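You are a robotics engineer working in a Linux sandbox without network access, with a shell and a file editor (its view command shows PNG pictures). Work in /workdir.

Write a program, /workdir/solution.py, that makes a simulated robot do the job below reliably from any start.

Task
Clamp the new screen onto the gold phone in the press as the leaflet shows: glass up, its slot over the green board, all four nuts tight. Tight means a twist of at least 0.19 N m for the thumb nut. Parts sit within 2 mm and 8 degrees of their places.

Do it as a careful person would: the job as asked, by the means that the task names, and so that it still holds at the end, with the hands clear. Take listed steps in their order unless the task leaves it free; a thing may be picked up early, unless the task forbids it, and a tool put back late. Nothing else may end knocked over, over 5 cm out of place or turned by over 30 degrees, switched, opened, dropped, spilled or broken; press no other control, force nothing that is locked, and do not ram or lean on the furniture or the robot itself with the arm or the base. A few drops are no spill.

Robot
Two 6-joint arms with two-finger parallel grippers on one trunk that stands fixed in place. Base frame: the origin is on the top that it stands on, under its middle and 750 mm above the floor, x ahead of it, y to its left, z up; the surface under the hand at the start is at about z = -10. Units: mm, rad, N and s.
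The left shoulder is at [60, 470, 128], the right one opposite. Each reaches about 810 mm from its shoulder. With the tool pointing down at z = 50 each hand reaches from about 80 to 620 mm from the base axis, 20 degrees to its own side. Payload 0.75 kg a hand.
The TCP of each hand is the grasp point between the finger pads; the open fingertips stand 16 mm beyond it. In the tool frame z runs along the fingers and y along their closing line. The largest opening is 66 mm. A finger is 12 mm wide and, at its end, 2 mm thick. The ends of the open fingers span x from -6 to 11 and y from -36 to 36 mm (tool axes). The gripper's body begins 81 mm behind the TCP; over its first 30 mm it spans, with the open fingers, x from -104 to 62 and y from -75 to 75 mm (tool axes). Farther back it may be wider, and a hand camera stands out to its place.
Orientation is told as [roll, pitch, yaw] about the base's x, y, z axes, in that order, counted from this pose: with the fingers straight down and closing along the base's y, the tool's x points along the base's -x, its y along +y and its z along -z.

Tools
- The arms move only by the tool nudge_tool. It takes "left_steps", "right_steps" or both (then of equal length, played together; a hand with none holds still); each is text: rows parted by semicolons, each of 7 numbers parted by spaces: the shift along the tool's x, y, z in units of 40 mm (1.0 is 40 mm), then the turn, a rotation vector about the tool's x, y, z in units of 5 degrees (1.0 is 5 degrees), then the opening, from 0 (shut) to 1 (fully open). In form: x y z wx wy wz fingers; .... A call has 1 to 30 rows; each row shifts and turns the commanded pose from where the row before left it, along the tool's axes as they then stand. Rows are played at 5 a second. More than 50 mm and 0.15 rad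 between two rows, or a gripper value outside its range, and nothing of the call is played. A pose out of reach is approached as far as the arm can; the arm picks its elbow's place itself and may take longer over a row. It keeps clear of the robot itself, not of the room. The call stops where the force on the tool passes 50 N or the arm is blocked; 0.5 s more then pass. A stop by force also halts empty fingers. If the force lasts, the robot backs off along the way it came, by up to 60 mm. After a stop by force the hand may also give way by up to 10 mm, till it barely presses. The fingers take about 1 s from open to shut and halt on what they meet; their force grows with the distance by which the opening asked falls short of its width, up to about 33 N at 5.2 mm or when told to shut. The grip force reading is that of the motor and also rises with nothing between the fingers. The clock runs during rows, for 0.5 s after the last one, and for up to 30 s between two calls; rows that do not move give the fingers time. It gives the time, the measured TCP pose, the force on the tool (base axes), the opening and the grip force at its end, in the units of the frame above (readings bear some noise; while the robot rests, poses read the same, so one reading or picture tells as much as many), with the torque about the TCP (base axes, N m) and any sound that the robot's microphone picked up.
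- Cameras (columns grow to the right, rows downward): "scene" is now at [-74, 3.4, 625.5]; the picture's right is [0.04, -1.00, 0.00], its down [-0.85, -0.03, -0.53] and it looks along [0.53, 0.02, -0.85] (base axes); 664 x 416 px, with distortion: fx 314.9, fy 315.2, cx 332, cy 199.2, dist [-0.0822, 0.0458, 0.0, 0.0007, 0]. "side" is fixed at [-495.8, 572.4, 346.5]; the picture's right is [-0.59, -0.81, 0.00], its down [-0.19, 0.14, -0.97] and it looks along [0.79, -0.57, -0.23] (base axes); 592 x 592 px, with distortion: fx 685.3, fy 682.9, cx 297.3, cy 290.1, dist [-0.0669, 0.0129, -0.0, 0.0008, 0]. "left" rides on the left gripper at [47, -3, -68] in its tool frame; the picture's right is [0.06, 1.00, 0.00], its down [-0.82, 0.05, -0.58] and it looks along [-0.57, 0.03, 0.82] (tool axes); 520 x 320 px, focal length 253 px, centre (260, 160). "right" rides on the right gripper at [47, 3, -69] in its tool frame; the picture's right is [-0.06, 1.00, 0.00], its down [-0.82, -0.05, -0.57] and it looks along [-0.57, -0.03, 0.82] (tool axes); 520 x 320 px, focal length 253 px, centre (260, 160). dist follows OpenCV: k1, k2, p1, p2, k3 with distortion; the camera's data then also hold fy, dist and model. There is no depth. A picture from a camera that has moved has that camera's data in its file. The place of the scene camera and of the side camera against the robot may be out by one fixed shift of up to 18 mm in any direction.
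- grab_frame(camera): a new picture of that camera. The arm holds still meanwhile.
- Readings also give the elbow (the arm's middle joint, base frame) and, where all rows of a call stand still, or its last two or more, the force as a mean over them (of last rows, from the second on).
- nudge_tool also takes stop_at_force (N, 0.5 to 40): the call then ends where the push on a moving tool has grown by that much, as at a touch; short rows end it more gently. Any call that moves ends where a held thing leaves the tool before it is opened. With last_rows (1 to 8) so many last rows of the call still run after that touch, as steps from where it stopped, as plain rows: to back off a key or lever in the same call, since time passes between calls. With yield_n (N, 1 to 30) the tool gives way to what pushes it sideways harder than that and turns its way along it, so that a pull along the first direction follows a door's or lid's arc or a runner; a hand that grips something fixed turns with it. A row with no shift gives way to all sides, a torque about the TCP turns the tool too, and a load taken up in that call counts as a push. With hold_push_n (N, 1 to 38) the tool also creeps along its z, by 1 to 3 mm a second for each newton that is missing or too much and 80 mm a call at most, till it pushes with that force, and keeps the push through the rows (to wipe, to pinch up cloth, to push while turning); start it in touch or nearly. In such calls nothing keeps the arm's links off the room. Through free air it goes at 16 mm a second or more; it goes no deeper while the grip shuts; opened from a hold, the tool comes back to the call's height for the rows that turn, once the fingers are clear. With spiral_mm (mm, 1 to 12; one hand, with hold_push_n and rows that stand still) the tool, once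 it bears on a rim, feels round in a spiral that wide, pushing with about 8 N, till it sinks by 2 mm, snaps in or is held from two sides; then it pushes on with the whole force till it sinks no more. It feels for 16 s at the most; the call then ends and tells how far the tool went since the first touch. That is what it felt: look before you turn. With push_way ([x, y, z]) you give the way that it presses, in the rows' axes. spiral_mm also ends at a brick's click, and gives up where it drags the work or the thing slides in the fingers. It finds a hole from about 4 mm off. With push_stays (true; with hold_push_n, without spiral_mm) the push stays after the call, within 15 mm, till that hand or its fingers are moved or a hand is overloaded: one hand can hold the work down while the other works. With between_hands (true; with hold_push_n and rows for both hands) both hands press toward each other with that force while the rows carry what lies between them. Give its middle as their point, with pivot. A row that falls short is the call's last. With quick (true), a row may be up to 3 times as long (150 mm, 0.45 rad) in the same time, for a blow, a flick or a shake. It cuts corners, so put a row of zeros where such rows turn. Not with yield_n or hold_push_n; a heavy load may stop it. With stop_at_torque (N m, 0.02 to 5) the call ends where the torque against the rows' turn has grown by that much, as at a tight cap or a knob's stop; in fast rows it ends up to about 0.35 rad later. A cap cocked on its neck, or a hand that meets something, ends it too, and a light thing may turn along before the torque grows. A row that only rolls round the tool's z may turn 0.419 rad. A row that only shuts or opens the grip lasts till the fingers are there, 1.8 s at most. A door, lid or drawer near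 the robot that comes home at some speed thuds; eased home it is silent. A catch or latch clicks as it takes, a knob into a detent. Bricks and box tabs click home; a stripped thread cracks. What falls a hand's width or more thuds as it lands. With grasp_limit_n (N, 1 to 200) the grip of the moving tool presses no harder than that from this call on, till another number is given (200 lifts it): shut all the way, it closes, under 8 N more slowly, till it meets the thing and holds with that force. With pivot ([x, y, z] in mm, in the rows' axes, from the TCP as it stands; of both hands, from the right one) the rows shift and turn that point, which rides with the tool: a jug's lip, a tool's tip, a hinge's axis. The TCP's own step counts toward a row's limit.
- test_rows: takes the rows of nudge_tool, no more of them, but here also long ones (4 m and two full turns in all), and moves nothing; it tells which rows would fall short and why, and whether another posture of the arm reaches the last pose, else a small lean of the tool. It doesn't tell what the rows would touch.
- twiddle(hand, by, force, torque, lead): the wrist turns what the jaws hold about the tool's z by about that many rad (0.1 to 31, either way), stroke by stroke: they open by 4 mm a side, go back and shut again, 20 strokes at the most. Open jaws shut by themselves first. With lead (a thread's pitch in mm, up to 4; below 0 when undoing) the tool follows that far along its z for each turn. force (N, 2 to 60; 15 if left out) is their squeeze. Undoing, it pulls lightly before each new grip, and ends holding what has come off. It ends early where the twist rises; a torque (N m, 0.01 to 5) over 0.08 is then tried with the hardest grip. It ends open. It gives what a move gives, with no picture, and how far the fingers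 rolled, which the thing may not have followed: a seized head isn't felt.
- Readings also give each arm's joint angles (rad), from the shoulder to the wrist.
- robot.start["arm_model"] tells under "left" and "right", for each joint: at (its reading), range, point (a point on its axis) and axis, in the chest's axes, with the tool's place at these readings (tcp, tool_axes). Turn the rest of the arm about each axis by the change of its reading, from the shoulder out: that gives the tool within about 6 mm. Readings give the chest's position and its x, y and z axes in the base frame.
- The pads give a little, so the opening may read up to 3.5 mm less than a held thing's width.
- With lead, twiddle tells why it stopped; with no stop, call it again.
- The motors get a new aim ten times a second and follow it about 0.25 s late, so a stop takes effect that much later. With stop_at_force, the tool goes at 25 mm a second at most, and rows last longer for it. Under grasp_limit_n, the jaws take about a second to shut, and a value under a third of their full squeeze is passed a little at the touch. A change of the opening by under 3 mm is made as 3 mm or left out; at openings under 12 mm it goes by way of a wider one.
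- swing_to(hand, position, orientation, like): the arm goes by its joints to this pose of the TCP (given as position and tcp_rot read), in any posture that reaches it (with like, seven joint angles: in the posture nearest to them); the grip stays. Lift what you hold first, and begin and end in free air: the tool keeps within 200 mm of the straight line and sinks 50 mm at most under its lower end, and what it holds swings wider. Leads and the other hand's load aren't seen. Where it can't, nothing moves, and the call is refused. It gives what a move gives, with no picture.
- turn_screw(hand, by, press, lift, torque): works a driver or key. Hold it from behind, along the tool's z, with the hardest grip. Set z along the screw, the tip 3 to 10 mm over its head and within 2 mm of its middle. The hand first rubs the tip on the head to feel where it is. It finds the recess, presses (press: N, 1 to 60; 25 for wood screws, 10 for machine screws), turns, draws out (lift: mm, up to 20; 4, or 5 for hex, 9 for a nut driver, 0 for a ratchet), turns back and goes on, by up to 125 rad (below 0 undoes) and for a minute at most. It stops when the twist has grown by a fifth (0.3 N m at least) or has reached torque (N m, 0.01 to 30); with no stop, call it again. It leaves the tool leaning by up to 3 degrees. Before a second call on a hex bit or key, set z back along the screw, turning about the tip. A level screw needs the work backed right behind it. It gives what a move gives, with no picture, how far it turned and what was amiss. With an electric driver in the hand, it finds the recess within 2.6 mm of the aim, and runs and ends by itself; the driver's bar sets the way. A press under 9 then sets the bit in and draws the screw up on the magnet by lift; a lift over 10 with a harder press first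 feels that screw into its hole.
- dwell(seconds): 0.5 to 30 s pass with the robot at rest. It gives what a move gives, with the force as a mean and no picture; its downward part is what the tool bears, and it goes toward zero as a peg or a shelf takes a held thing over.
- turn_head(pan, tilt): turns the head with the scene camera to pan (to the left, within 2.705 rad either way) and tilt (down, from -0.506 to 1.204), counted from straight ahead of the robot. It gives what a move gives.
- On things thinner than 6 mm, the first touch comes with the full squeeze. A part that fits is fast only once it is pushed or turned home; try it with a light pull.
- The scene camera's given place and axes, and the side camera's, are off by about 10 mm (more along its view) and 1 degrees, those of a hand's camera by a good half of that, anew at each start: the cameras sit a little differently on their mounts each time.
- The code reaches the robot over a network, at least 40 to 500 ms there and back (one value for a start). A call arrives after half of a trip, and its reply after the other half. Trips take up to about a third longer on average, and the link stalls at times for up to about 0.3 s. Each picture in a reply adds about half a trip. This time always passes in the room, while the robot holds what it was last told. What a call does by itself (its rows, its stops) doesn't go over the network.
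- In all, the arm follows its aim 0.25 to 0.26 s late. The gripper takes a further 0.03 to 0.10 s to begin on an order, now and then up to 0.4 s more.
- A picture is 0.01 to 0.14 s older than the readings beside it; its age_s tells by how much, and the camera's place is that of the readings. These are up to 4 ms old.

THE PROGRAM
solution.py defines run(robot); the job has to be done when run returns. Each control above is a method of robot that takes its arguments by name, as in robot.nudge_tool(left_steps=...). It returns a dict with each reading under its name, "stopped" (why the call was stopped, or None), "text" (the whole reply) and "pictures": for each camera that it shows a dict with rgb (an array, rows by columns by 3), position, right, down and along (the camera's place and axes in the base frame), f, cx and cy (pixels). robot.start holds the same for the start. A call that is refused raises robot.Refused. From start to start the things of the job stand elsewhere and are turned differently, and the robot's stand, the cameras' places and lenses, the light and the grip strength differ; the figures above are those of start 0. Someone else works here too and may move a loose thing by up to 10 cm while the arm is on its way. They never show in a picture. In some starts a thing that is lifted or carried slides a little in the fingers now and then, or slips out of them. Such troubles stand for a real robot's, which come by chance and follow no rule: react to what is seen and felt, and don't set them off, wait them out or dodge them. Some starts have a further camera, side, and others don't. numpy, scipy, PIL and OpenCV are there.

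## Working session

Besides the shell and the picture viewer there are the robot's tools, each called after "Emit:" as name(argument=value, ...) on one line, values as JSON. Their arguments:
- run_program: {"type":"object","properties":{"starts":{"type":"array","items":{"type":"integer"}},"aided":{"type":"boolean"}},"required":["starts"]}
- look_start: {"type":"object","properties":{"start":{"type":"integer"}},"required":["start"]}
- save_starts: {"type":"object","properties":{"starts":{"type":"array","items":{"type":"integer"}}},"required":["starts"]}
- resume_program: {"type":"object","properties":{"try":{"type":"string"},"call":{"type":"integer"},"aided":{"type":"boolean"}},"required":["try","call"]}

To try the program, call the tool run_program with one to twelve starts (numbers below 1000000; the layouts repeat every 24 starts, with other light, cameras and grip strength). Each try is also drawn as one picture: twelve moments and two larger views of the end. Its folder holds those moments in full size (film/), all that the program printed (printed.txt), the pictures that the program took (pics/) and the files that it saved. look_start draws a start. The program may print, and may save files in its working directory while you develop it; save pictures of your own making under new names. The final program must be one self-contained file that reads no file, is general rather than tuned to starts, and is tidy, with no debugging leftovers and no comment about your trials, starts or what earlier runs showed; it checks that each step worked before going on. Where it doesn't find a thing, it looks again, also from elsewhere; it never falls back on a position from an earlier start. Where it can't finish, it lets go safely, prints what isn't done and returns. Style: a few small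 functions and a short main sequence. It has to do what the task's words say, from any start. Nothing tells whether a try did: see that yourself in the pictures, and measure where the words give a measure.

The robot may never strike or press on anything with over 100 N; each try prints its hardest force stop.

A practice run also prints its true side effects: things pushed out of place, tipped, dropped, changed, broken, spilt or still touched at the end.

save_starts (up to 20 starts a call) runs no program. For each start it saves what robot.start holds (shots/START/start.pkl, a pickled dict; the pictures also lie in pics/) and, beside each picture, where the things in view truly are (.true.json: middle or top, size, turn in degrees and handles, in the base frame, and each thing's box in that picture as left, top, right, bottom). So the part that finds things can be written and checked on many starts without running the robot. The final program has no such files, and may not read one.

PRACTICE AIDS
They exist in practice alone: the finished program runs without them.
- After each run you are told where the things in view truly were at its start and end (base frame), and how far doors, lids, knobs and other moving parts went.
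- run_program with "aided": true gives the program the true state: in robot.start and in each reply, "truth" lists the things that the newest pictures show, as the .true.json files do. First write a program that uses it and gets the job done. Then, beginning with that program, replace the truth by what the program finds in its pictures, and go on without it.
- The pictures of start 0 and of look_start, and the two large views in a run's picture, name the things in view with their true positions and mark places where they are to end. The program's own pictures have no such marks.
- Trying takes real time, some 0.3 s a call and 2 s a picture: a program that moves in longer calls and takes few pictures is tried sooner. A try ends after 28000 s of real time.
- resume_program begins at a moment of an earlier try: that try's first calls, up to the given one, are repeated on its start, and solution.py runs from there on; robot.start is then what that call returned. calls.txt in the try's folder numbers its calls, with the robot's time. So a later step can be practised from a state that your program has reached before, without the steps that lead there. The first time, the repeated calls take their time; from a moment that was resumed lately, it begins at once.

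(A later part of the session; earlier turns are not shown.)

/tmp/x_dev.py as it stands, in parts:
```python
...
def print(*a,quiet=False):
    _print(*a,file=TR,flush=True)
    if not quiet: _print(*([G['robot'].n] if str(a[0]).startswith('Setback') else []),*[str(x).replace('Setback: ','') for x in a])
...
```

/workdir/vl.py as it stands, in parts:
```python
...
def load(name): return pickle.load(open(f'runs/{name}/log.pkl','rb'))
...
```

Emit:
run_program(starts=[120,121,122,123,125,127,128,134,136,139,140,143], aided=true)

```text
start 120: the program ran to its end; ended at 3216 s after 1648 calls; force stops 0; side effects: none; picture: runs/061_start120/film.png
truly, at the start (base frame, mm): press base middle [305.0, 21.0, 25.0], turned -90.0 degrees; brass peg middle [257.0, 131.0, 8.0], turned 27.0 degrees; brass peg middle [343.0, 265.0, -4.0], turned -62.0 degrees; brass peg middle [314.0, 326.0, 8.0], turned 31.0 degrees; brass peg middle [50.0, 199.0, 8.0], turned -168.0 degrees; brass peg middle [516.0, 330.0, 8.0], turned -102.0 degrees; brass peg middle [292.0, -109.0, 8.0], turned 102.0 degrees; gold phone middle [178.0, -165.0, -6.0], turned 21.0 degrees; new screen middle [290.0, -234.0, 3.0], turned 5.0 degrees; blue rubber pad middle [241.0, -406.0, -7.0], turned -68.0 degrees; pressure plate middle [370.0, -291.0, -5.0], turned 6.0 degrees; red clamp bar middle [511.0, -216.0, -5.0], turned 19.0 degrees; red clamp bar middle [392.0, -159.0, -5.0], turned 0.0 degrees; yellow washer middle [311.0, 242.0, -7.0], turned -84.0 degrees; yellow washer middle [412.0, 119.0, -7.0], turned -171.0 degrees; yellow washer middle [161.0, 73.0, -7.0], turned -8.0 degrees
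truly, at the end (base frame, mm): press base middle [305.0, 21.0, 25.0], turned -90.0 degrees; brass peg middle [340.0, 70.0, 11.0], turned 44.0 degrees; brass peg middle [340.0, -26.0, 11.0], turned -135.0 degrees; brass peg middle [270.0, 69.0, 11.0], turned -44.0 degrees; brass peg middle [305.0, 88.0, 11.0], turned 134.0 degrees; brass peg middle [271.0, -27.0, 11.0], turned -73.0 degrees; brass peg middle [306.0, -43.0, 12.0], turned 106.0 degrees; gold phone middle [306.0, 22.0, 10.0], turned 90.0 degrees; new screen middle [306.0, 22.0, 15.0], turned 90.0 degrees; blue rubber pad middle [290.0, -53.0, 24.0], turned 86.0 degrees; pressure plate middle [370.0, -291.0, -5.0], turned 6.0 degrees; red clamp bar middle [511.0, -216.0, -5.0], turned 19.0 degrees; red clamp bar middle [392.0, -159.0, -5.0], turned 0.0 degrees; yellow washer middle [311.0, 242.0, -7.0], turned -84.0 degrees; yellow washer middle [412.0, 119.0, -7.0], turned -171.0 degrees; yellow washer middle [161.0, 73.0, -7.0], turned -8.0 degrees
   296 toppled peg [346. 268.] q0.75 left 0.72 [4. 0. 0.] cost 6.2 RELAY [410.  35.]
EJECT 491 6 -> 5  grip<new<release<fit_in [(45, 83, 6, 90)]
  STOCK 497 8 -> 7
   535 toppled peg [391. -22.] q0.49 right -0.3 [4. 0. 0.] cost 12.9 RELAY [410.   15.8]
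544 the peg is not under the hand.
   551 toppled peg [392. -24.] q0.54 right -0.3 [4. 0. 0.] cost 9.5 RELAY [410.   15.8]
584 the peg is not under the hand.
   629 toppled peg [408.  33.] q0.77 left 0.6 [4. 0. 0.] cost 7.3 RELAY [410. -35.]
667 the fingers do not get round the peg.
EJECT 704 6 -> 5  grip<new<release<fit_in [(-125, -1, 6, 90)]
  STOCK 710 8 -> 7
722 the fingers do not get round the peg.
737 the fingers do not get round the peg.
753 the fingers do not get round the peg.
769 the fingers do not get round the peg.
786 the fingers do not get round the peg.
798 the peg is not under the hand.
860 the peg is not under the hand.
   908 toppled peg [307. 150.] q0.56 left 0.6 [4. 0. 0.] cost 9.6 RELAY [410.  35.]
   !! stopped 1123  row 2 (right hand): the held thing left the tool; the commanded pose is now the
1123 the right arm was stopped: stopped in row 2 (right hand): the held thing left the tool; the commanded pose is now the measured one.
  STOCK 1139 8 -> 6
1145 the peg is not under the hand.
1189 no loose peg is in view.
1241 the peg is not under the hand.
1305 the peg is not under the hand.
1349 no loose peg is in view.
1403 the fingers do not get round the peg.
1420 the fingers do not get round the peg.
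1496 the peg is not under the hand.
1556 no grasp takes a peg to its place.
1601 no grasp takes a peg to its place.
1645 no loose peg is in view.
Stopping, since a step failed again and again.
Not done: a peg is not in its place; a pad is not in its place; a plate is not in its place; a bar is not in its place; a washer is not in its place; a nut is not in its place; the nuts are not all tight.
end: fitted 6 call 1648 t 2796 cpu 584 sc1.3

start 121: the program ran to its end; ended at 2746 s after 1683 calls; force stops 0; side effects: none; picture: runs/061_start121/film.png
truly, at the start (base frame, mm): press base middle [211.0, -217.0, 37.0], turned 5.0 degrees; brass peg middle [361.0, 48.0, 25.0], turned 147.0 degrees; brass peg middle [370.0, -60.0, 19.0], turned -156.0 degrees; brass peg middle [335.0, -34.0, 19.0], turned -43.0 degrees; brass peg middle [406.0, -243.0, 19.0], turned 1.0 degrees; brass peg middle [349.0, -206.0, 19.0], turned -97.0 degrees; brass peg middle [297.0, 102.0, 19.0], turned 158.0 degrees; gold phone middle [317.0, -346.0, 4.0], turned -14.0 degrees; new screen middle [339.0, -448.0, 12.0], turned 0.0 degrees; blue rubber pad middle [177.0, -592.0, 3.0], turned 63.0 degrees; pressure plate middle [518.0, -446.0, 5.0], turned 12.0 degrees; red clamp bar middle [462.0, -123.0, 5.0], turned -149.0 degrees; red clamp bar middle [468.0, -323.0, 5.0], turned 32.0 degrees; yellow washer middle [461.0, 6.0, 3.0], turned -158.0 degrees; yellow washer middle [144.0, 42.0, 3.0], turned -31.0 degrees; yellow washer middle [368.0, 46.0, 3.0], turned -106.0 degrees
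truly, at the end (base frame, mm): press base middle [211.0, -219.0, 37.0], turned 4.0 degrees; brass peg middle [161.0, -260.0, 23.0], turned 45.0 degrees; brass peg middle [261.0, -177.0, 23.0], turned -70.0 degrees; brass peg middle [283.0, -214.0, 23.0], turned -52.0 degrees; brass peg middle [156.0, -185.0, 23.0], turned 8.0 degrees; brass peg middle [139.0, -224.0, 23.0], turned -63.0 degrees; brass peg middle [266.0, -253.0, 23.0], turned -35.0 degrees; gold phone middle [211.0, -219.0, 21.0], turned 4.0 degrees; new screen middle [212.0, -219.0, 27.0], turned 5.0 degrees; blue rubber pad middle [212.0, -220.0, 31.0], turned -176.0 degrees; pressure plate middle [210.0, -219.0, 39.0], turned 4.0 degrees; red clamp bar middle [243.0, -216.0, 50.0], turned 4.0 degrees; red clamp bar middle [178.0, -222.0, 50.0], turned -176.0 degrees; yellow washer middle [182.0, -270.0, 58.0], turned 71.0 degrees; yellow washer middle [175.0, -171.0, 58.0], turned -21.0 degrees; yellow washer middle [248.0, -267.0, 58.0], turned -65.0 degrees
   417 pad [ 176. -593.] q0.91 right 0.3 [-18.   0.   0.] cost 6.4 RELAY [ 270. -350.]
521 the plate lies too far off in the hand.
   !! stopped 659  row 7 (right hand): the held thing left the tool; the commanded pose is now the
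659 the right arm was stopped: stopped in row 7 (right hand): the held thing left the tool; the commanded pose is now the measured one.
The screen is clamped and all four nuts are tight.
end: fitted 20 call 1683 t 4795 cpu 139 nu1.7 nu1.7 nu1.9 nu2.1 T7:38 T7:53 T7:46 T6:49 T7:50 T7:48 T7:32

start 122: the program ran to its end; ended at 3246 s after 2030 calls; force stops 0; side effects: none; picture: runs/061_start122/film.png
truly, at the start (base frame, mm): press base middle [179.0, 31.0, 33.0], turned -174.0 degrees; brass peg middle [473.0, 37.0, 16.0], turned -177.0 degrees; brass peg middle [62.0, 61.0, 16.0], turned -87.0 degrees; brass peg middle [171.0, 261.0, 16.0], turned 62.0 degrees; brass peg middle [289.0, 133.0, 16.0], turned -94.0 degrees; brass peg middle [458.0, 306.0, 16.0], turned -29.0 degrees; brass peg middle [230.0, 308.0, 16.0], turned -116.0 degrees; gold phone middle [179.0, -127.0, 3.0], turned -179.0 degrees; new screen middle [236.0, -243.0, 11.0], turned 3.0 degrees; blue rubber pad middle [203.0, -380.0, 2.0], turned -55.0 degrees; pressure plate middle [497.0, -313.0, 4.0], turned -105.0 degrees; red clamp bar middle [349.0, -154.0, 4.0], turned -172.0 degrees; red clamp bar middle [468.0, -119.0, 4.0], turned -176.0 degrees; yellow washer middle [72.0, 326.0, 2.0], turned -62.0 degrees; yellow washer middle [317.0, 349.0, 2.0], turned 48.0 degrees; yellow washer middle [344.0, 164.0, 2.0], turned 92.0 degrees
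truly, at the end (base frame, mm): press base middle [180.0, 37.0, 33.0], turned 168.0 degrees; brass peg middle [232.0, 61.0, 20.0], turned 5.0 degrees; brass peg middle [118.0, 50.0, 20.0], turned 153.0 degrees; brass peg middle [142.0, 80.0, 20.0], turned 65.0 degrees; brass peg middle [243.0, 25.0, 20.0], turned -147.0 degrees; brass peg middle [128.0, 14.0, 20.0], turned -57.0 degrees; brass peg middle [219.0, -5.0, 20.0], turned 155.0 degrees; gold phone middle [180.0, 37.0, 18.0], turned 168.0 degrees; new screen middle [180.0, 37.0, 23.0], turned 168.0 degrees; blue rubber pad middle [180.0, 37.0, 27.0], turned -12.0 degrees; pressure plate middle [180.0, 37.0, 34.0], turned 168.0 degrees; red clamp bar middle [152.0, 43.0, 43.0], turned 168.0 degrees; red clamp bar middle [208.0, 32.0, 44.0], turned 168.0 degrees; yellow washer middle [218.0, 75.0, 51.0], turned -66.0 degrees; yellow washer middle [199.0, -12.0, 51.0], turned -27.0 degrees; yellow washer middle [143.0, -1.0, 51.0], turned 32.0 degrees
   646 pad [ 199. -378.] q0.94 right 0.3 [-35.   0.   0.] cost 10.4 RELAY [ 235. -105.]
   !! note 652 3 (row 3: the arm would meet the robot's body; short by 9.0 mm and 0.0 rad)
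   !! stopped 697  row 15 (right hand): the held thing left the tool; the commanded pose is now th
697 the right arm was stopped: stopped in row 15 (right hand): the held thing left the tool; the commanded pose is now the measured one.
   886 bar [ 464. -116.] q0.96 right -0.6 [-18.   0.   0.] cost 9.6 RELAY [305. -70.]
The screen is clamped and all four nuts are tight.
end: fitted 20 call 2030 t 5896 cpu 178 pl2.9 wa1.5 T8:40 T7:76 T7:38 T8:52 T8:41 T8:66 T7:50

start 123: the program ran to its end; ended at 3900 s after 2762 calls; force stops 0; side effects: bank key tipped; bank key was pushed out of place; press base is still touched; picture: runs/061_start123/film.png
truly, at the start (base frame, mm): press base middle [229.0, 64.0, 30.0], turned 1.0 degrees; brass peg middle [393.0, 203.0, 12.0], turned 178.0 degrees; brass peg middle [238.0, 329.0, 12.0], turned 163.0 degrees; brass peg middle [342.0, 203.0, 12.0], turned -86.0 degrees; brass peg middle [408.0, 243.0, 12.0], turned 33.0 degrees; brass peg middle [449.0, 234.0, 12.0], turned 170.0 degrees; brass peg middle [396.0, -215.0, 12.0], turned -163.0 degrees; gold phone middle [128.0, -81.0, -1.0], turned 50.0 degrees; new screen middle [268.0, -210.0, 7.0], turned 25.0 degrees; blue rubber pad middle [161.0, -328.0, -2.0], turned -170.0 degrees; pressure plate middle [448.0, -315.0, 0.0], turned 41.0 degrees; red clamp bar middle [304.0, -66.0, 0.0], turned -92.0 degrees; red clamp bar middle [452.0, -101.0, 0.0], turned -3.0 degrees; yellow washer middle [408.0, 342.0, -2.0], turned 131.0 degrees; yellow washer middle [229.0, 373.0, -2.0], turned -78.0 degrees; yellow washer middle [306.0, 290.0, -2.0], turned 50.0 degrees
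truly, at the end (base frame, mm): press base middle [234.0, 93.0, 30.0], turned -16.0 degrees; brass peg middle [299.0, 75.0, 16.0], turned -94.0 degrees; brass peg middle [170.0, 112.0, 16.0], turned 118.0 degrees; brass peg middle [198.0, 141.0, 16.0], turned -62.0 degrees; brass peg middle [178.0, 73.0, 16.0], turned -63.0 degrees; brass peg middle [271.0, 47.0, 16.0], turned 58.0 degrees; brass peg middle [291.0, 114.0, 16.0], turned -151.0 degrees; gold phone middle [235.0, 93.0, 15.0], turned 164.0 degrees; new screen middle [235.0, 94.0, 19.0], turned 164.0 degrees; blue rubber pad middle [233.0, 95.0, 24.0], turned 164.0 degrees; pressure plate middle [233.0, 95.0, 31.0], turned -16.0 degrees; red clamp bar middle [264.0, 85.0, 41.0], turned -16.0 degrees; red clamp bar middle [205.0, 102.0, 41.0], turned -17.0 degrees; yellow washer middle [218.0, 147.0, 48.0], turned 33.0 degrees; yellow washer middle [192.0, 58.0, 49.0], turned -155.0 degrees; yellow washer middle [277.0, 130.0, 49.0], turned 35.0 degrees
EJECT 505 6 -> 4  grip<new<release<fit_in [(124, 25, 6, 90), (-55, -96, 6, 90)]
   549 pad [ 158. -330.] q0.89 right -0.3 [18.  0.  0.] cost 7.1 RELAY [375.  35.]
  STOCK 662 9 -> 7
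   747 toppled peg [354.  95.] q0.75 right 0.6 [4. 0. 0.] cost 8.6 RELAY [375.  35.]
   819 toppled peg [181. -43.] q0.53 left 0.3 [4. 0. 0.] cost 6.0 RELAY [361.2  56.2]
945 the peg does not go in.
  STOCK 961 7 -> 6
1044 the peg does not go in.
  STOCK 1062 6 -> 7
1160 the peg does not go in.
   1241 toppled peg [375.  66.] q0.61 left 0.6 [4. 0. 0.] cost 6.9 RELAY [340. 105.]
1341 the peg has turned in the fingers.
EJECT 1343 6 -> 5  push<new<move<carry [(102, 4, 110, 27)]
1444 the peg does not lie on its seat.
   1448 toppled peg [344.  68.] q0.74 left 0.6 [4. 0. 0.] cost 7.4 RELAY [340.   0.]
TIME LIMIT
end: fitted 20 call 2762 t 7507 cpu 329 sc3.1 pa2.1 ba3.4 wa1.3 nu1.3 nu1.3 nu1.4 T10:47 T9:67 T8:81 T12:55 T9:60 T9:56

start 125: the program ran to its end; ended at 1544 s after 1326 calls; force stops 0; side effects: none; picture: runs/061_start125/film.png
truly, at the start (base frame, mm): press base middle [168.0, -61.0, 29.0], turned -109.0 degrees; brass peg middle [325.0, 94.0, 12.0], turned 51.0 degrees; brass peg middle [145.0, 133.0, 12.0], turned -81.0 degrees; brass peg middle [282.0, 250.0, 12.0], turned -31.0 degrees; brass peg middle [345.0, 59.0, 12.0], turned -115.0 degrees; brass peg middle [111.0, 272.0, 12.0], turned -16.0 degrees; brass peg middle [331.0, 203.0, 12.0], turned -160.0 degrees; gold phone middle [240.0, -216.0, -1.0], turned -5.0 degrees; new screen middle [242.0, -334.0, 7.0], turned -5.0 degrees; blue rubber pad middle [344.0, -465.0, -2.0], turned 47.0 degrees; pressure plate middle [519.0, -427.0, 0.0], turned -152.0 degrees; red clamp bar middle [43.0, -221.0, 0.0], turned 142.0 degrees; red clamp bar middle [380.0, -245.0, 0.0], turned -167.0 degrees; yellow washer middle [363.0, 163.0, -2.0], turned 100.0 degrees; yellow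 washer middle [296.0, -26.0, -2.0], turned 39.0 degrees; yellow washer middle [420.0, 183.0, -2.0], turned 132.0 degrees
truly, at the end (base frame, mm): press base middle [168.0, -61.0, 29.0], turned -109.0 degrees; brass peg middle [147.0, -122.0, 16.0], turned 3.0 degrees; brass peg middle [152.0, -5.0, 16.0], turned -146.0 degrees; brass peg middle [185.0, -116.0, 16.0], turned 53.0 degrees; brass peg middle [216.0, -27.0, 16.0], turned -134.0 degrees; brass peg middle [120.0, -94.0, 16.0], turned -22.0 degrees; brass peg middle [189.0, 1.0, 16.0], turned 164.0 degrees; gold phone middle [169.0, -60.0, 15.0], turned 71.0 degrees; new screen middle [230.0, -279.0, -1.0], turned 140.0 degrees; blue rubber pad middle [344.0, -465.0, -2.0], turned 47.0 degrees; pressure plate middle [519.0, -427.0, 0.0], turned -152.0 degrees; red clamp bar middle [43.0, -221.0, 0.0], turned 142.0 degrees; red clamp bar middle [380.0, -245.0, 0.0], turned -167.0 degrees; yellow washer middle [363.0, 163.0, -2.0], turned 100.0 degrees; yellow washer middle [296.0, -26.0, -2.0], turned 39.0 degrees; yellow washer middle [420.0, 183.0, -2.0], turned 132.0 degrees
356 the phone is not under the hand.
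544 the screen lies too far off in the hand.
   !! stopped 546  row 26 (right hand): the held thing left the tool; the commanded pose is now th
546 the right arm was stopped: stopped in row 26 (right hand): the held thing left the tool; the commanded pose is now the measured one.
648 the fingers do not get round the screen.
729 the fingers do not get round the screen.
804 the fingers do not get round the screen.
885 the fingers do not get round the screen.
955 the fingers do not get round the screen.
1034 the fingers do not get round the screen.
1107 the fingers do not get round the screen.
1180 the fingers do not get round the screen.
1260 the fingers do not get round the screen.
1322 the fingers do not get round the screen.
Stopping, since a step failed again and again.
Not done: a screen is not in its place; a pad is not in its place; a plate is not in its place; a bar is not in its place; a washer is not in its place; a nut is not in its place; the nuts are not all tight.
end: fitted 7 call 1326 t 1540 cpu 234

start 127: the program ran to its end; ended at 2510 s after 1781 calls; force stops 0; side effects: none; picture: runs/061_start127/film.png
truly, at the start (base frame, mm): press base middle [275.0, -86.0, 37.0], turned -98.0 degrees; brass peg middle [132.0, -196.0, 18.0], turned 50.0 degrees; brass peg middle [169.0, 45.0, 18.0], turned 120.0 degrees; brass peg middle [357.0, 94.0, 18.0], turned -45.0 degrees; brass peg middle [400.0, 111.0, 18.0], turned 163.0 degrees; brass peg middle [142.0, 114.0, 18.0], turned 112.0 degrees; brass peg middle [354.0, -223.0, 18.0], turned 138.0 degrees; gold phone middle [40.0, -139.0, 4.0], turned -83.0 degrees; new screen middle [206.0, -330.0, 12.0], turned 6.0 degrees; blue rubber pad middle [248.0, -496.0,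 3.0], turned 109.0 degrees; pressure plate middle [516.0, -495.0, 5.0], turned -145.0 degrees; red clamp bar middle [381.0, -95.0, 5.0], turned -6.0 degrees; red clamp bar middle [408.0, -281.0, 5.0], turned -1.0 degrees; yellow washer middle [219.0, -232.0, 3.0], turned 89.0 degrees; yellow washer middle [92.0, 190.0, 3.0], turned 60.0 degrees; yellow washer middle [289.0, 221.0, 3.0], turned -103.0 degrees
truly, at the end (base frame, mm): press base middle [276.0, -87.0, 37.0], turned -98.0 degrees; brass peg middle [265.0, -158.0, 22.0], turned 25.0 degrees; brass peg middle [305.0, -144.0, 22.0], turned 95.0 degrees; brass peg middle [320.0, -42.0, 22.0], turned -65.0 degrees; brass peg middle [231.0, -134.0, 22.0], turned 127.0 degrees; brass peg middle [246.0, -31.0, 22.0], turned 67.0 degrees; brass peg middle [286.0, -17.0, 22.0], turned 147.0 degrees; gold phone middle [275.0, -88.0, 21.0], turned -99.0 degrees; new screen middle [275.0, -88.0, 26.0], turned -97.0 degrees; blue rubber pad middle [275.0, -87.0, 30.0], turned 82.0 degrees; pressure plate middle [276.0, -87.0, 38.0], turned -98.0 degrees; red clamp bar middle [281.0, -56.0, 49.0], turned -98.0 degrees; red clamp bar middle [271.0, -120.0, 49.0], turned -98.0 degrees; yellow washer middle [320.0, -127.0, 57.0], turned 14.0 degrees; yellow washer middle [232.0, -49.0, 57.0], turned 149.0 degrees; yellow washer middle [222.0, -113.0, 57.0], turned -90.0 degrees
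628 the bar is not under the hand.
The screen is clamped and all four nuts are tight.
end: fitted 20 call 1781 t 5577 cpu 143 pe1.2 pl1.2 wa1.3 T5:44 T7:31 T7:14 T7:31 T7:47 T9:47 T10:32

start 128: the program ran to its end; ended at 4389 s after 2506 calls; force stops 0; side effects: press base is still touched; picture: runs/061_start128/film.png
truly, at the start (base frame, mm): press base middle [288.0, -22.0, 31.0], turned -91.0 degrees; brass peg middle [474.0, 194.0, 14.0], turned 121.0 degrees; brass peg middle [404.0, -67.0, 14.0], turned 38.0 degrees; brass peg middle [180.0, -59.0, 14.0], turned 40.0 degrees; brass peg middle [148.0, 68.0, 14.0], turned -78.0 degrees; brass peg middle [351.0, 161.0, 14.0], turned -115.0 degrees; brass peg middle [355.0, 103.0, 14.0], turned -170.0 degrees; gold phone middle [350.0, -178.0, 1.0], turned -13.0 degrees; new screen middle [224.0, -317.0, 9.0], turned 36.0 degrees; blue rubber pad middle [259.0, -457.0, 0.0], turned 161.0 degrees; pressure plate middle [485.0, -408.0, 1.0], turned -52.0 degrees; red clamp bar middle [417.0, 8.0, 1.0], turned -135.0 degrees; red clamp bar middle [84.0, -138.0, 1.0], turned 151.0 degrees; yellow washer middle [338.0, -253.0, 0.0], turned -33.0 degrees; yellow washer middle [359.0, 317.0, 0.0], turned -115.0 degrees; yellow washer middle [445.0, 153.0, 0.0], turned 160.0 degrees
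truly, at the end (base frame, mm): press base middle [292.0, -2.0, 31.0], turned -92.0 degrees; brass peg middle [256.0, -48.0, 17.0], turned 102.0 degrees; brass peg middle [325.0, -50.0, 17.0], turned 133.0 degrees; brass peg middle [290.0, -67.0, 17.0], turned 12.0 degrees; brass peg middle [329.0, 44.0, 17.0], turned -47.0 degrees; brass peg middle [295.0, 64.0, 18.0], turned -137.0 degrees; brass peg middle [260.0, 47.0, 17.0], turned 103.0 degrees; gold phone middle [293.0, -1.0, 16.0], turned 88.0 degrees; new screen middle [293.0, 0.0, 21.0], turned 88.0 degrees; blue rubber pad middle [293.0, 0.0, 25.0], turned -92.0 degrees; pressure plate middle [293.0, -2.0, 32.0], turned 88.0 degrees; red clamp bar middle [293.0, 28.0, 41.0], turned -92.0 degrees; red clamp bar middle [291.0, -30.0, 41.0], turned 88.0 degrees; yellow washer middle [336.0, -32.0, 49.0], turned -74.0 degrees; yellow washer middle [248.0, 30.0, 49.0], turned -86.0 degrees; yellow washer middle [246.0, -29.0, 49.0], turned -161.0 degrees
   !! stopped 354  row 7 (right hand): the held thing left the tool; the commanded pose is now the
354 the right arm was stopped: stopped in row 7 (right hand): the held thing left the tool; the commanded pose is now the measured one.
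   !! stopped 435  row 14 (right hand): the held thing left the tool; the commanded pose is now th
435 the right arm was stopped: stopped in row 14 (right hand): the held thing left the tool; the commanded pose is now the measured one.
EJECT 518 6 -> 5  grip<new<release<fit_in [(241, -15, 5, 90)]
  STOCK 561 9 -> 8
   645 toppled peg [ 436. -426.] q0.52 right -0.45 [4. 0. 0.] cost 6.6 RELAY [375.  -53.9]
   706 toppled peg [374. -39.] q0.64 left 0.72 [4. 0. 0.] cost 8.3 RELAY [ 375. -105.]
795 the peg has turned in the fingers.
853 the peg does not lie on its seat.
   858 toppled peg [236. -74.] q0.75 right 0.3 [4. 0. 0.] cost 23.4 RELAY [ 251.1 -140. ]
865 the fingers do not get round the peg.
  STOCK 869 8 -> 9
  STOCK 871 9 -> 8
   871 toppled peg [240. -71.] q0.73 right 0.3 [4. 0. 0.] cost 17.5 RELAY [ 286.1 -140. ]
879 the fingers do not get round the peg.
   883 toppled peg [241. -67.] q0.81 right 0 [-2.  0. -2.] cost 12.2 RELAY [410.  -51.1]
   943 toppled peg [412. -70.] q0.59 right 0.6 [4. 0. 0.] cost 9.5 RELAY [ 305. -140.]
1125 the peg does not go in.
TIME LIMIT
end: fitted 20 call 2506 t 7505 cpu 470 sc1.3 pa3.9 T10:43 T10:35 T10:30 T12:26 T12:19 T12:34 T12:27

start 134: the program ran to its end; ended at 3234 s after 1878 calls; force stops 1, the hardest at 50 N; side effects: none; picture: runs/061_start134/film.png
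truly, at the start (base frame, mm): press base middle [280.0, -117.0, 33.0], turned -79.0 degrees; brass peg middle [365.0, 169.0, 16.0], turned -159.0 degrees; brass peg middle [203.0, 231.0, 16.0], turned 48.0 degrees; brass peg middle [237.0, -4.0, 6.0], turned 138.0 degrees; brass peg middle [270.0, 242.0, 16.0], turned 108.0 degrees; brass peg middle [430.0, 171.0, 16.0], turned -155.0 degrees; brass peg middle [408.0, -69.0, 16.0], turned -165.0 degrees; gold phone middle [290.0, -273.0, 3.0], turned 17.0 degrees; new screen middle [298.0, -374.0, 12.0], turned 7.0 degrees; blue rubber pad middle [238.0, -487.0, 2.0], turned 100.0 degrees; pressure plate middle [449.0, -396.0, 4.0], turned 80.0 degrees; red clamp bar middle [392.0, -251.0, 4.0], turned -178.0 degrees; red clamp bar middle [434.0, -181.0, 4.0], turned 9.0 degrees; yellow washer middle [249.0, 12.0, 2.0], turned 70.0 degrees; yellow washer middle [162.0, -104.0, 2.0], turned 69.0 degrees; yellow washer middle [155.0, -44.0, 2.0], turned 143.0 degrees
truly, at the end (base frame, mm): press base middle [254.0, -160.0, 33.0], turned -97.0 degrees; brass peg middle [262.0, -95.0, 20.0], turned 158.0 degrees; brass peg middle [214.0, -203.0, 20.0], turned 38.0 degrees; brass peg middle [283.0, -211.0, 20.0], turned 97.0 degrees; brass peg middle [226.0, -109.0, 20.0], turned 39.0 degrees; brass peg middle [294.0, -117.0, 20.0], turned -175.0 degrees; brass peg middle [246.0, -225.0, 20.0], turned -175.0 degrees; gold phone middle [254.0, -161.0, 18.0], turned 84.0 degrees; new screen middle [254.0, -160.0, 23.0], turned 83.0 degrees; blue rubber pad middle [254.0, -160.0, 27.0], turned -97.0 degrees; pressure plate middle [255.0, -161.0, 35.0], turned 83.0 degrees; red clamp bar middle [250.0, -190.0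, 44.0], turned 83.0 degrees; red clamp bar middle [258.0, -130.0, 44.0], turned -97.0 degrees; yellow washer middle [205.0, -184.0, 52.0], turned -21.0 degrees; yellow washer middle [303.0, -136.0, 52.0], turned 29.0 degrees; yellow washer middle [296.0, -196.0, 52.0], turned 60.0 degrees
   264 toppled peg [235.  -9.] q0.42 right -0.15 [4. 0. 0.] cost 6.0 RELAY [ 375.  -124.2]
   327 toppled peg [ 365. -107.] q0.73 left 0.6 [4. 0. 0.] cost 11.2 RELAY [375. -35.]
   391 toppled peg [420. -22.] q0.72 left 0.72 [4. 0. 0.] cost 6.4 RELAY [ 375. -105.]
   455 toppled peg [419. 115.] q0.85 right -0.72 [-2.  0. -2.] cost 7.2 RELAY [ 375.  -124.2]
462 the peg is not under the hand.
   507 toppled peg [387.  71.] q0.74 left 0.6 [4. 0. 0.] cost 6.3 RELAY [ 375. -105.]
   !! note 797 2 (row 2: the arm would meet the robot's body; short by 3.0 mm and 0.0 rad)
   !! stopped 1174  row 4 (left hand): the force on the tool passed its limit at 50 N (the readings
The screen is clamped and all four nuts are tight.
end: fitted 20 call 1878 t 5631 cpu 364 pe1.3 ph1.9 pl3.7 wa1.3 nu1.5 T6:66 T6:62 T6:77 T8:57 T6:62 T6:81 T7:72

start 136: the program ran to its end; ended at 3742 s after 2054 calls; force stops 0; side effects: none; picture: runs/061_start136/film.png
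truly, at the start (base frame, mm): press base middle [227.0, -18.0, 29.0], turned -92.0 degrees; brass peg middle [141.0, 118.0, 12.0], turned 76.0 degrees; brass peg middle [47.0, 64.0, 12.0], turned 180.0 degrees; brass peg middle [389.0, 101.0, 12.0], turned 104.0 degrees; brass peg middle [485.0, 237.0, 12.0], turned 74.0 degrees; brass peg middle [293.0, 154.0, 12.0], turned -161.0 degrees; brass peg middle [368.0, -13.0, 12.0], turned -136.0 degrees; gold phone middle [219.0, -173.0, -1.0], turned -1.0 degrees; new screen middle [210.0, -259.0, 7.0], turned -10.0 degrees; blue rubber pad middle [247.0, -511.0, -2.0], turned -83.0 degrees; pressure plate middle [413.0, -366.0, -1.0], turned -121.0 degrees; red clamp bar middle [319.0, -301.0, -1.0], turned 146.0 degrees; red clamp bar middle [78.0, -171.0, -1.0], turned -133.0 degrees; yellow washer middle [136.0, 39.0, -2.0], turned -148.0 degrees; yellow washer middle [335.0, 300.0, -2.0], turned -67.0 degrees; yellow washer middle [463.0, 317.0, -2.0], turned -32.0 degrees
truly, at the end (base frame, mm): press base middle [228.0, -19.0, 29.0], turned -92.0 degrees; brass peg middle [231.0, 47.0, 16.0], turned 73.0 degrees; brass peg middle [261.0, -68.0, 16.0], turned -169.0 degrees; brass peg middle [196.0, 30.0, 16.0], turned 34.0 degrees; brass peg middle [192.0, -65.0, 16.0], turned -149.0 degrees; brass peg middle [265.0, 27.0, 16.0], turned -168.0 degrees; brass peg middle [226.0, -84.0, 16.0], turned -167.0 degrees; gold phone middle [228.0, -19.0, 14.0], turned 87.0 degrees; new screen middle [228.0, -18.0, 19.0], turned 87.0 degrees; blue rubber pad middle [229.0, -18.0, 23.0], turned -93.0 degrees; pressure plate middle [227.0, -17.0, 30.0], turned -92.0 degrees; red clamp bar middle [227.0, -48.0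, 40.0], turned 87.0 degrees; red clamp bar middle [229.0, 10.0, 40.0], turned 87.0 degrees; yellow washer middle [273.0, -50.0, 47.0], turned -133.0 degrees; yellow washer middle [274.0, 8.0, 47.0], turned -14.0 degrees; yellow washer middle [184.0, 12.0, 47.0], turned -29.0 degrees
705 the bar is not under the hand.
   !! stopped 758  row 16 (right hand): the arm was blocked (upper arm on something outside); the 
758 the right arm was stopped: stopped in row 16 (right hand): the arm was blocked (upper arm on something outside); the commanded pose is now the measured one.
The screen is clamped and all four nuts are tight.
end: fitted 20 call 2054 t 7396 cpu 154 pl1.9 wa1.5 nu1.2 nu1.4 nu1.4 T6:15 T6:42 T7:4 T13:25 T8:41 T11:44 T12:23

start 139: the program ran to its end; ended at 2661 s after 1893 calls; force stops 0; side effects: none; picture: runs/061_start139/film.png
truly, at the start (base frame, mm): press base middle [247.0, 2.0, 24.0], turned -94.0 degrees; brass peg middle [423.0, 55.0, 8.0], turned 52.0 degrees; brass peg middle [425.0, 178.0, 8.0], turned 13.0 degrees; brass peg middle [331.0, 181.0, 8.0], turned 154.0 degrees; brass peg middle [376.0, 177.0, 8.0], turned -152.0 degrees; brass peg middle [145.0, 179.0, 8.0], turned 105.0 degrees; brass peg middle [375.0, 375.0, 8.0], turned 34.0 degrees; gold phone middle [45.0, -121.0, -5.0], turned -6.0 degrees; new screen middle [360.0, -276.0, 3.0], turned 22.0 degrees; blue rubber pad middle [554.0, -306.0, -6.0], turned 51.0 degrees; pressure plate middle [407.0, -454.0, -4.0], turned -68.0 degrees; red clamp bar middle [450.0, -49.0, -4.0], turned -175.0 degrees; red clamp bar middle [87.0, -331.0, -4.0], turned 69.0 degrees; yellow washer middle [132.0, 28.0, -6.0], turned -29.0 degrees; yellow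 washer middle [391.0, -30.0, -6.0], turned 137.0 degrees; yellow washer middle [423.0, 261.0, -6.0], turned -167.0 degrees
truly, at the end (base frame, mm): press base middle [247.0, 1.0, 24.0], turned -94.0 degrees; brass peg middle [277.0, -47.0, 12.0], turned 10.0 degrees; brass peg middle [283.0, 45.0, 12.0], turned -17.0 degrees; brass peg middle [243.0, -62.0, 12.0], turned 133.0 degrees; brass peg middle [251.0, 65.0, 12.0], turned -172.0 degrees; brass peg middle [216.0, 50.0, 12.0], turned 52.0 degrees; brass peg middle [210.0, -43.0, 12.0], turned -173.0 degrees; gold phone middle [246.0, 2.0, 11.0], turned -93.0 degrees; new screen middle [247.0, 3.0, 15.0], turned -93.0 degrees; blue rubber pad middle [247.0, 3.0, 19.0], turned -93.0 degrees; pressure plate middle [247.0, 1.0, 27.0], turned 86.0 degrees; red clamp bar middle [246.0, -27.0, 36.0], turned 86.0 degrees; red clamp bar middle [87.0, -331.0, -4.0], turned 69.0 degrees; yellow washer middle [132.0, 28.0, -6.0], turned -29.0 degrees; yellow washer middle [391.0, -30.0, -6.0], turned 137.0 degrees; yellow washer middle [423.0, 261.0, -6.0], turned -167.0 degrees
264 the peg lies too far off in the hand.
1037 no grasp takes a bar to its place.
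1116 no grasp takes a bar to its place.
1196 no grasp takes a bar to its place.
1272 no grasp takes a bar to its place.
1350 no grasp takes a bar to its place.
1428 no grasp takes a bar to its place.
1504 no grasp takes a bar to its place.
1582 no grasp takes a bar to its place.
1660 no grasp takes a bar to its place.
1736 no grasp takes a bar to its place.
1814 no grasp takes a bar to its place.
1890 no grasp takes a bar to its place.
Stopping, since a step failed again and again.
Not done: a bar is not in its place; a washer is not in its place; a nut is not in its place; the nuts are not all tight.
end: fitted 11 call 1893 t 2364 cpu 349 sc1.5

start 140: the program ran to its end; ended at 3659 s after 2289 calls; force stops 0; side effects: none; picture: runs/061_start140/film.png
truly, at the start (base frame, mm): press base middle [201.0, 17.0, 26.0], turned -137.0 degrees; brass peg middle [341.0, 81.0, 9.0], turned -144.0 degrees; brass peg middle [347.0, 223.0, 9.0], turned 166.0 degrees; brass peg middle [387.0, 284.0, 9.0], turned 50.0 degrees; brass peg middle [363.0, 333.0, 9.0], turned -51.0 degrees; brass peg middle [303.0, 219.0, 15.0], turned -46.0 degrees; brass peg middle [404.0, 134.0, 9.0], turned 110.0 degrees; gold phone middle [357.0, -115.0, -4.0], turned 0.0 degrees; new screen middle [371.0, -209.0, 5.0], turned 0.0 degrees; blue rubber pad middle [190.0, -222.0, -5.0], turned -14.0 degrees; pressure plate middle [582.0, -293.0, -3.0], turned 34.0 degrees; red clamp bar middle [401.0, 51.0, -3.0], turned -150.0 degrees; red clamp bar middle [302.0, -324.0, -3.0], turned -89.0 degrees; yellow washer middle [84.0, 161.0, -5.0], turned 43.0 degrees; yellow washer middle [310.0, 225.0, -5.0], turned 85.0 degrees; yellow washer middle [420.0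, 343.0, -5.0], turned 86.0 degrees
truly, at the end (base frame, mm): press base middle [186.0, 44.0, 26.0], turned -140.0 degrees; brass peg middle [137.0, 3.0, 13.0], turned 176.0 degrees; brass peg middle [172.0, -12.0, 13.0], turned 137.0 degrees; brass peg middle [236.0, 85.0, 13.0], turned -2.0 degrees; brass peg middle [201.0, 100.0, 13.0], turned 173.0 degrees; brass peg middle [129.0, 40.0, 13.0], turned 5.0 degrees; brass peg middle [243.0, 48.0, 13.0], turned 54.0 degrees; gold phone middle [185.0, 44.0, 11.0], turned 40.0 degrees; new screen middle [187.0, 44.0, 16.0], turned 40.0 degrees; blue rubber pad middle [187.0, 44.0, 20.0], turned 41.0 degrees; pressure plate middle [185.0, 43.0, 27.0], turned 40.0 degrees; red clamp bar middle [209.0, 63.0, 37.0], turned -140.0 degrees; red clamp bar middle [164.0, 25.0, 37.0], turned 40.0 degrees; yellow washer middle [237.0, 28.0, 44.0], turned 106.0 degrees; yellow washer middle [135.0, 59.0, 44.0], turned 30.0 degrees; yellow washer middle [180.0, 97.0, 44.0], turned 77.0 degrees
318 the peg is not under the hand.
377 the fingers do not get round the peg.
393 the peg is not under the hand.
   !! stopped 845  row 2 (left hand): the held thing left the tool; the commanded pose is now the 
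1656 the hand does not bear on the press.
The screen is clamped and all four nuts are tight.
end: fitted 20 call 2289 t 7088 cpu 278 ph1.3 pa1.3 pl1.4 wa1.2 nu1.9 nu1.7 nu1.8 nu1.6 T17:47 T17:41 T18:44 T19:39 T20:32 T19:34 T18:52

start 143: the program ran to its end; ended at 2228 s after 1568 calls; force stops 0; side effects: none; picture: runs/061_start143/film.png
truly, at the start (base frame, mm): press base middle [341.0, -26.0, 30.0], turned 81.0 degrees; brass peg middle [120.0, -33.0, 12.0], turned -163.0 degrees; brass peg middle [444.0, -103.0, 12.0], turned -70.0 degrees; brass peg middle [425.0, 239.0, 12.0], turned 179.0 degrees; brass peg middle [482.0, 181.0, 12.0], turned 87.0 degrees; brass peg middle [161.0, -55.0, 12.0], turned 34.0 degrees; brass peg middle [257.0, 330.0, 12.0], turned 45.0 degrees; gold phone middle [157.0, -175.0, -3.0], turned 169.0 degrees; new screen middle [201.0, -278.0, 5.0], turned -8.0 degrees; blue rubber pad middle [237.0, -444.0, -4.0], turned 137.0 degrees; pressure plate middle [421.0, -341.0, -2.0], turned -173.0 degrees; red clamp bar middle [112.0, 66.0, -2.0], turned -23.0 degrees; red clamp bar middle [368.0, -225.0, -2.0], turned -99.0 degrees; yellow washer middle [189.0, 188.0, -4.0], turned -1.0 degrees; yellow washer middle [94.0, 171.0, -4.0], turned 172.0 degrees; yellow washer middle [337.0, 115.0, -4.0], turned -76.0 degrees
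truly, at the end (base frame, mm): press base middle [342.0, -27.0, 30.0], turned 81.0 degrees; brass peg middle [371.0, -85.0, 16.0], turned -132.0 degrees; brass peg middle [330.0, -98.0, 16.0], turned -54.0 degrees; brass peg middle [313.0, 30.0, 16.0], turned 86.0 degrees; brass peg middle [387.0, 18.0, 16.0], turned 76.0 degrees; brass peg middle [353.0, 43.0, 16.0], turned 53.0 degrees; brass peg middle [297.0, -73.0, 16.0], turned -25.0 degrees; gold phone middle [342.0, -27.0, 14.0], turned -98.0 degrees; new screen middle [342.0, -27.0, 20.0], turned -99.0 degrees; blue rubber pad middle [343.0, -27.0, 24.0], turned 81.0 degrees; pressure plate middle [342.0, -28.0, 32.0], turned -99.0 degrees; red clamp bar middle [336.0, -60.0, 43.0], turned -99.0 degrees; red clamp bar middle [346.0, 4.0, 43.0], turned -99.0 degrees; yellow washer middle [386.0, -67.0, 51.0], turned -4.0 degrees; yellow washer middle [298.0, 12.0, 51.0], turned -111.0 degrees; yellow washer middle [288.0, -51.0, 51.0], turned -78.0 degrees
455 the pad is not under the hand.
The screen is clamped and all four nuts are tight.
end: fitted 20 call 1568 t 4167 cpu 147 sc1.4 pa2.0 nu1.6 T4:42 T4:48 T3:40 T5:57 T4:46 T4:58 T4:65
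```

```bash
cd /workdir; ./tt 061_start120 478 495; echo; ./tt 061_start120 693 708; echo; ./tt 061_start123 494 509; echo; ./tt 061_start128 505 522
```

```text
 478 move z77.0 [ 1.7 1. -2.8 -0. -0.2 -0. ] F [ 9.3 18.8 0.8]
 479 move z39.5 [-1.9 -0.2 1.4 0.2 -0.1 -0.2] F [1.4 2. 4.4]
 480 load 0.97 [-0.4 -0.2 3.9] pitch 0.2
 480 refit press 0.75 [ 0.5 -0.5 -0.4 -0.2 0.1 -0. ] z-0.5
 482 trim [ 2.2 -0.9] moved [ 1.4 -1.6]
 484 trim [0.4 0.4] moved [ 0. -0.]
 485 lower z31.3 [ 0.9 1. 2.1 0.1 -0.2 0.1] F [1.3 2.4 4.1]
 486 lower z26.7 [ 1.3 1.4 2.5 0.1 -0.2 0. ] F [1.8 2. 3.8]
 487 lower z22.0 [ 1.2 1.7 2.9 0.2 -0.2 0.1] F [0.6 1.5 3.1]
 488 lower z20.0 [ 1.2 1.7 4.4 0.1 -0.2 0.1] F [0.1 0.6 5.1]
 489 rest z22.9 [-0.2 -0.4 1.5 -0.3 0.2 -0.1] F [ -6.4 -14.5 0.7]
 490 grip 55.9 4.7
EJECT 491 6 -> 5 grip<new<release<fit_in [(45, 83, 6, 90)]
 491 grip 66.0 0.0
 492 move z86.0 [-0.2 1. 3.1 0. -0.1 0.5] F [-0.8 -2. -5.9]
 493 grip 66.0 0.1
 494 refit press 0.84 [-0.4 -0.1 0. -0. 0. 0.1] z-0.5
 494 refit screen 0.98 [ 1.2 0.4 0. 0. -0. 0.3] z22.6
 494 CONFIRM screen [ 0.4 -1.2 0. ]
step 8 pad call 494 t 997
 495 move z190.0 [-3.6 -2.7 -2.9 1.8 -0.7 -0.3] F [4.7 2.9 2. ]

 694 trim [ 1.4 -0.5] moved [-0.3 -1. ]
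 696 trim [0.8 0.2] moved [1.8 1. ]
 697 lower z32.3 [ 1. 1.2 2.5 0.2 -0.2 -0.1] F [0.6 0.3 2.5]
 698 lower z30.3 [ 0.9 1. 2.1 0.1 -0.1 -0.1] F [2.5 3.6 3. ]
 699 lower z24.2 [ 0.5 0.3 3. -0. -0. 0.1] F [0.7 0.4 3.4]
 700 lower z22.2 [ 0.2 0.4 4.1 -0. -0. 0.1] F [3.4 5.5 7.5]
 701 load 0.64 0.71 0.79 [ -1. -0.3 -22.8] pitch -0.7
 702 rest z24.6 [-0.3 -0.6 1.8 -0.2 0.1 -0. ] F [-2.4 -4.8 4.7]
 703 grip 10.9 4.0
EJECT 704 6 -> 5 grip<new<release<fit_in [(-125, -1, 6, 90)]
 704 grip 23.0 0.0
 705 move z86.0 [-0.9 -0.2 2. 0.1 -0. 0.1] F [-1.4 -1. -5.5]
 706 grip 65.6 0.1
 707 refit press 0.79 [-0.1 0.8 0.1 -0.1 -0.1 0. ] z-0.0
 707 refit peg 0.90 [-0.6 -0.1 -0.2 0.1 0. -1.7] z4.7
 707 CONFIRM peg [-0.1 0.6 -0.2]
step 8 pad call 707 t 1413
 708 move z190.0 [-2. 1.9 2.8 1.5 -0.9 -0.1] F [6.5 3. 3.4]

 495 move z110.0 [ 2.7 -0.6 -1.6 -0.4 -0.1 -0.1] F [ -6.1 -20.6 -4.5]
 496 load 0.93 [-3.1 0.7 2.8] pitch 0.0
 496 refit press 0.90 [-0.9 -1.9 0.1 0. 0. -0.1] z-0.2
 497 move z77.0 [ 1.9 -0.5 -3.3 -0.4 -0.5 -0.1] F [ 7. 21.6 0.7]
 498 move z41.0 [-0.1 -0.6 -0.6 0.1 -0. 0. ] F [-0.8 -2.3 2.6]
 499 load 0.93 [-3.1 0.7 2.8] pitch -0.0
 499 refit press 0.86 [ 0.1 0. 0.6 0.1 -0.2 0. ] z0.4
 500 lower z33.9 [ 0.6 0.7 1.8 0.1 -0.3 -0.1] F [2.6 3.3 2.5]
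 501 lower z28.6 [ 0. 0.9 0.7 0.4 -0.2 -0.1] F [2. 3.9 3.2]
 502 lower z23.3 [ 0.2 1.4 1.8 0.4 -0.1 -0.1] F [0.6 3.2 4.7]
 503 rest z23.6 [-0.3 -0.5 1.3 -0.2 0.1 -0. ] F [ -4.6 -15.5 1.7]
 504 grip 56.5 4.2
EJECT 505 6 -> 4 grip<new<release<fit_in [(124, 25, 6, 90), (-55, -96, 6, 90)]
 505 grip 65.9 0.1
 506 move z86.0 [ 0.2 1.1 1.4 0.3 -0.1 0. ] F [-0.7 -1.5 -4.2]
 507 grip 65.9 0.1
 508 refit press 0.86 [ 0.1 -0. -0.1 -0.1 -0.1 0. ] z0.3
 508 refit screen 0.73 [-0.2 -3. -0.3 -0. -0. 3.6] z23.4
 508 CONFIRM screen [-0.3 -3. -0.3]
step 8 pad call 508 t 672

 505 load 0.03 0.03 0.03 1.00 [-2.6 0.2 1.5] pitch 0.8
 506 move z110.0 [-0.5 0.7 1.8 -0.3 -0.1 -0.6] F [ -4.7 -11.2 -3. ]
 507 load 1.00 [-2.3 0.2 1.4] pitch 1.2
 507 refit press 0.70 [-0.4 0. 0. 0. 0. 0.4] z-0.3
 508 move z77.0 [-0.3 0.7 -4. -0.4 -0. 0.3] F [-0.4 1.1 3.7]
 509 move z41.1 [-1.4 0.9 0.7 0.2 0.2 0.1] F [0.1 0.7 4.1]
 510 load 0.98 [-2.3 0.2 1.4] pitch 1.2
 510 refit press 0.86 [ 0. 0.4 -0.1 -0.1 0.2 -0.5] z-0.4
 512 trim [ 1.1 -0.9] moved [ 1. -1.]
 513 lower z33.2 [ 0.6 -0.1 0.5 -0. -0. -0.1] F [-0.3 0.5 3. ]
 514 lower z27.5 [ 1.6 0.1 0.4 -0.3 -0.1 0.1] F [ 0. -0.8 2.7]
 515 lower z21.8 [ 2. -0.1 1.9 -0.3 -0.2 0.2] F [-0.1 -1.6 5. ]
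 516 rest z22.2 [-0. 0. 1.4 0. 0. 0. ] F [-1.8 -4.5 4. ]
 517 grip 55.0 4.4
EJECT 518 6 -> 5 grip<new<release<fit_in [(241, -15, 5, 90)]
 518 grip 65.9 0.0
 519 move z86.0 [ 1.9 1.6 2.8 -0.1 -0.2 0.1] F [-0.4 -0.9 -4. ]
 520 grip 65.9 0.1
 521 refit press 0.89 [-0.3 0.1 0.3 0. -0. 0. ] z-0.2
 521 refit screen 1.00 [-1.3 -0.3 0.3 0. -0. -0.6] z22.8
 521 CONFIRM screen [-0.4 1.3 0.3]
step 8 pad call 521 t 1040
 522 move z199.8 [ 1.4 -3.4 -1.8 0.3 -0. 0. ] F [ 1.2 -0.1 -5.1]
```

```bash
cd /workdir && sed -n '500,508p' runs/061_start123/calls.txt | cut -c1-220; cat > /tmp/q.py <<'E'
import pickle,collections
D=pickle.load(open('/workdir/runs/061_start123/log.pkl','rb'))
for n,k,a,o in D['calls']:
    if 503<=n<=505: print(n,k,{x:str(y)[:130] for x,y in a.items()},o['clock']); 
    if n==505: print(o['text'])
E
python /tmp/q.py; cat x_rep.py | head -40
```

```text
500 568.1 s nudge_tool
501 569.6 s nudge_tool
502 571.2 s nudge_tool
503 572.8 s nudge_tool
504 573.8 s nudge_tool
505 575.3 s nudge_tool
506 577.3 s nudge_tool
507 578.3 s nudge_tool
508 578.3 s grab_frame
503 nudge_tool {'right_steps': '0.00400 -0.03159 -0.04407 0.08015 0.03212 0.01450 0.00000; 0.00046 0.00037 0.03746 -0.00002 0.00009 0.00049 0.00000; 0.00000 -0.00'} 572.8
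504 nudge_tool {'right_steps': '0.00000 -0.00000 0.00000 -0.00000 -0.00000 0.00000 0.00000; 0.00000 -0.00000 0.00000 -0.00000 -0.00000 0.00000 0.00000', 'grasp_limit_n': '3'} 573.8
505 nudge_tool {'right_steps': '0.00000 -0.00000 0.00000 -0.00000 -0.00000 0.00000 1.00000; 0.00000 -0.00000 0.00000 -0.00000 -0.00000 0.00000 1.00000'} 575.3
clock: 575.3
left_position: [297.6, 391.1, 201.4]
left_tcp_rot: [-0.098, 0.005, 0.024]
left_wrist_force: [4.8, -2.5, 1.7]
left_mean force: [5.12, -2.28, 1.93]
left_wrist_torque: [0.07, 0.02, 0.04]
left_width: 65.9
left_grasp_force: 0.1
left_joint angles: [0.243, -0.372, 0.0, 2.039, 0.098, 1.454, 0.257]
left_elbow: [8.1, 482.9, 428.9]
right_position: [224.5, 64.0, 35.3]
right_tcp_rot: [-0.009, -0.01, -3.135]
right_wrist_force: [-0.6, -0.7, 0.7]
right_mean force: [-0.25, -0.72, -0.17]
right_wrist_torque: [0.15, 0.0, -0.07]
right_width: 65.9
right_grasp_force: 0.1
right_joint angles: [1.267, 0.833, 0.0, 0.909, 0.012, 1.395, -1.883]
right_elbow: [137.9, -220.1, 286.1]
right joints allow a turn about the tool's z of: [4.887, -1.047]
chest position: [0.0, 0.1, 128.0]
chest axes: [[1.0, 0.0, 0.0], [0.0, 1.0, 0.0], [0.0, 0.0, 1.0]]
head pan, tilt: [0.002, 1.0]
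import pickle, numpy as np
MODE='same'; WHO='55'
#CFG
CASES=[('051_start55',345,348),('051_start49',326,331),('051_start63',357,362),('051_start50',286,293)]
def show(T):
    P=[t for t in T if 'press base' in t['name']]
    if not P: return 'no press'
    P=P[0]; a=np.radians(P['yaw']); R=np.array([[np.cos(a),np.sin(a)],[-np.sin(a),np.cos(a)]])
    s='P%s/%d/%d'%(P['centre'],P['yaw'],P['tilt'])
    for t in T:
        p=R@(np.array(t['centre'])-P['centre'])[:2]
        if 'peg' in t['name'] or np.hypot(*p)<20 and t is not P: s+=' (%.0f %.0f %.0f t%d)'%(*p,t['centre'][2]-P['foot_top_z'][0],t['tilt'])
    return s.replace('.0','')
def run(robot):
    for name,a,b in CASES:
        C=pickle.load(open('/workdir/runs/%s/calls.pkl'%name,'rb'))
        if name.endswith(WHO): break
    print(name,show(robot.start.get('truth',[])))
    for n in range(a+1,b+1):
        _,k,args,old=C[n]; args=dict(args); key=[x for x in args if 'steps' in x]
        if key and MODE!='same':
            rows=np.array([r.split() for r in args[key[0]].split(';')],float)
            if MODE=='slow':
                rows=[np.r_[r[:6]/m,r[6]] for r in rows for m in [min(int(np.linalg.norm(r[:3])*40/2)+1,10)] for _ in range(m)][:30]
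            else: rows[0,:2]+=MODE/40
            args[key[0]]='; '.join(' '.join('%.5f'%x for x in r) for r in rows)
        o=getattr(robot,k)(**args); arm=key[0][:-6] if key else 'right'
        print(n,np.round(np.subtract(o[arm+'_position'],old[arm+'_position']),1) if key else '', 'thud' in o['text'],show(o.get('truth',[])))
    print(show(robot.grab_frame(camera='scene')['truth']))
```

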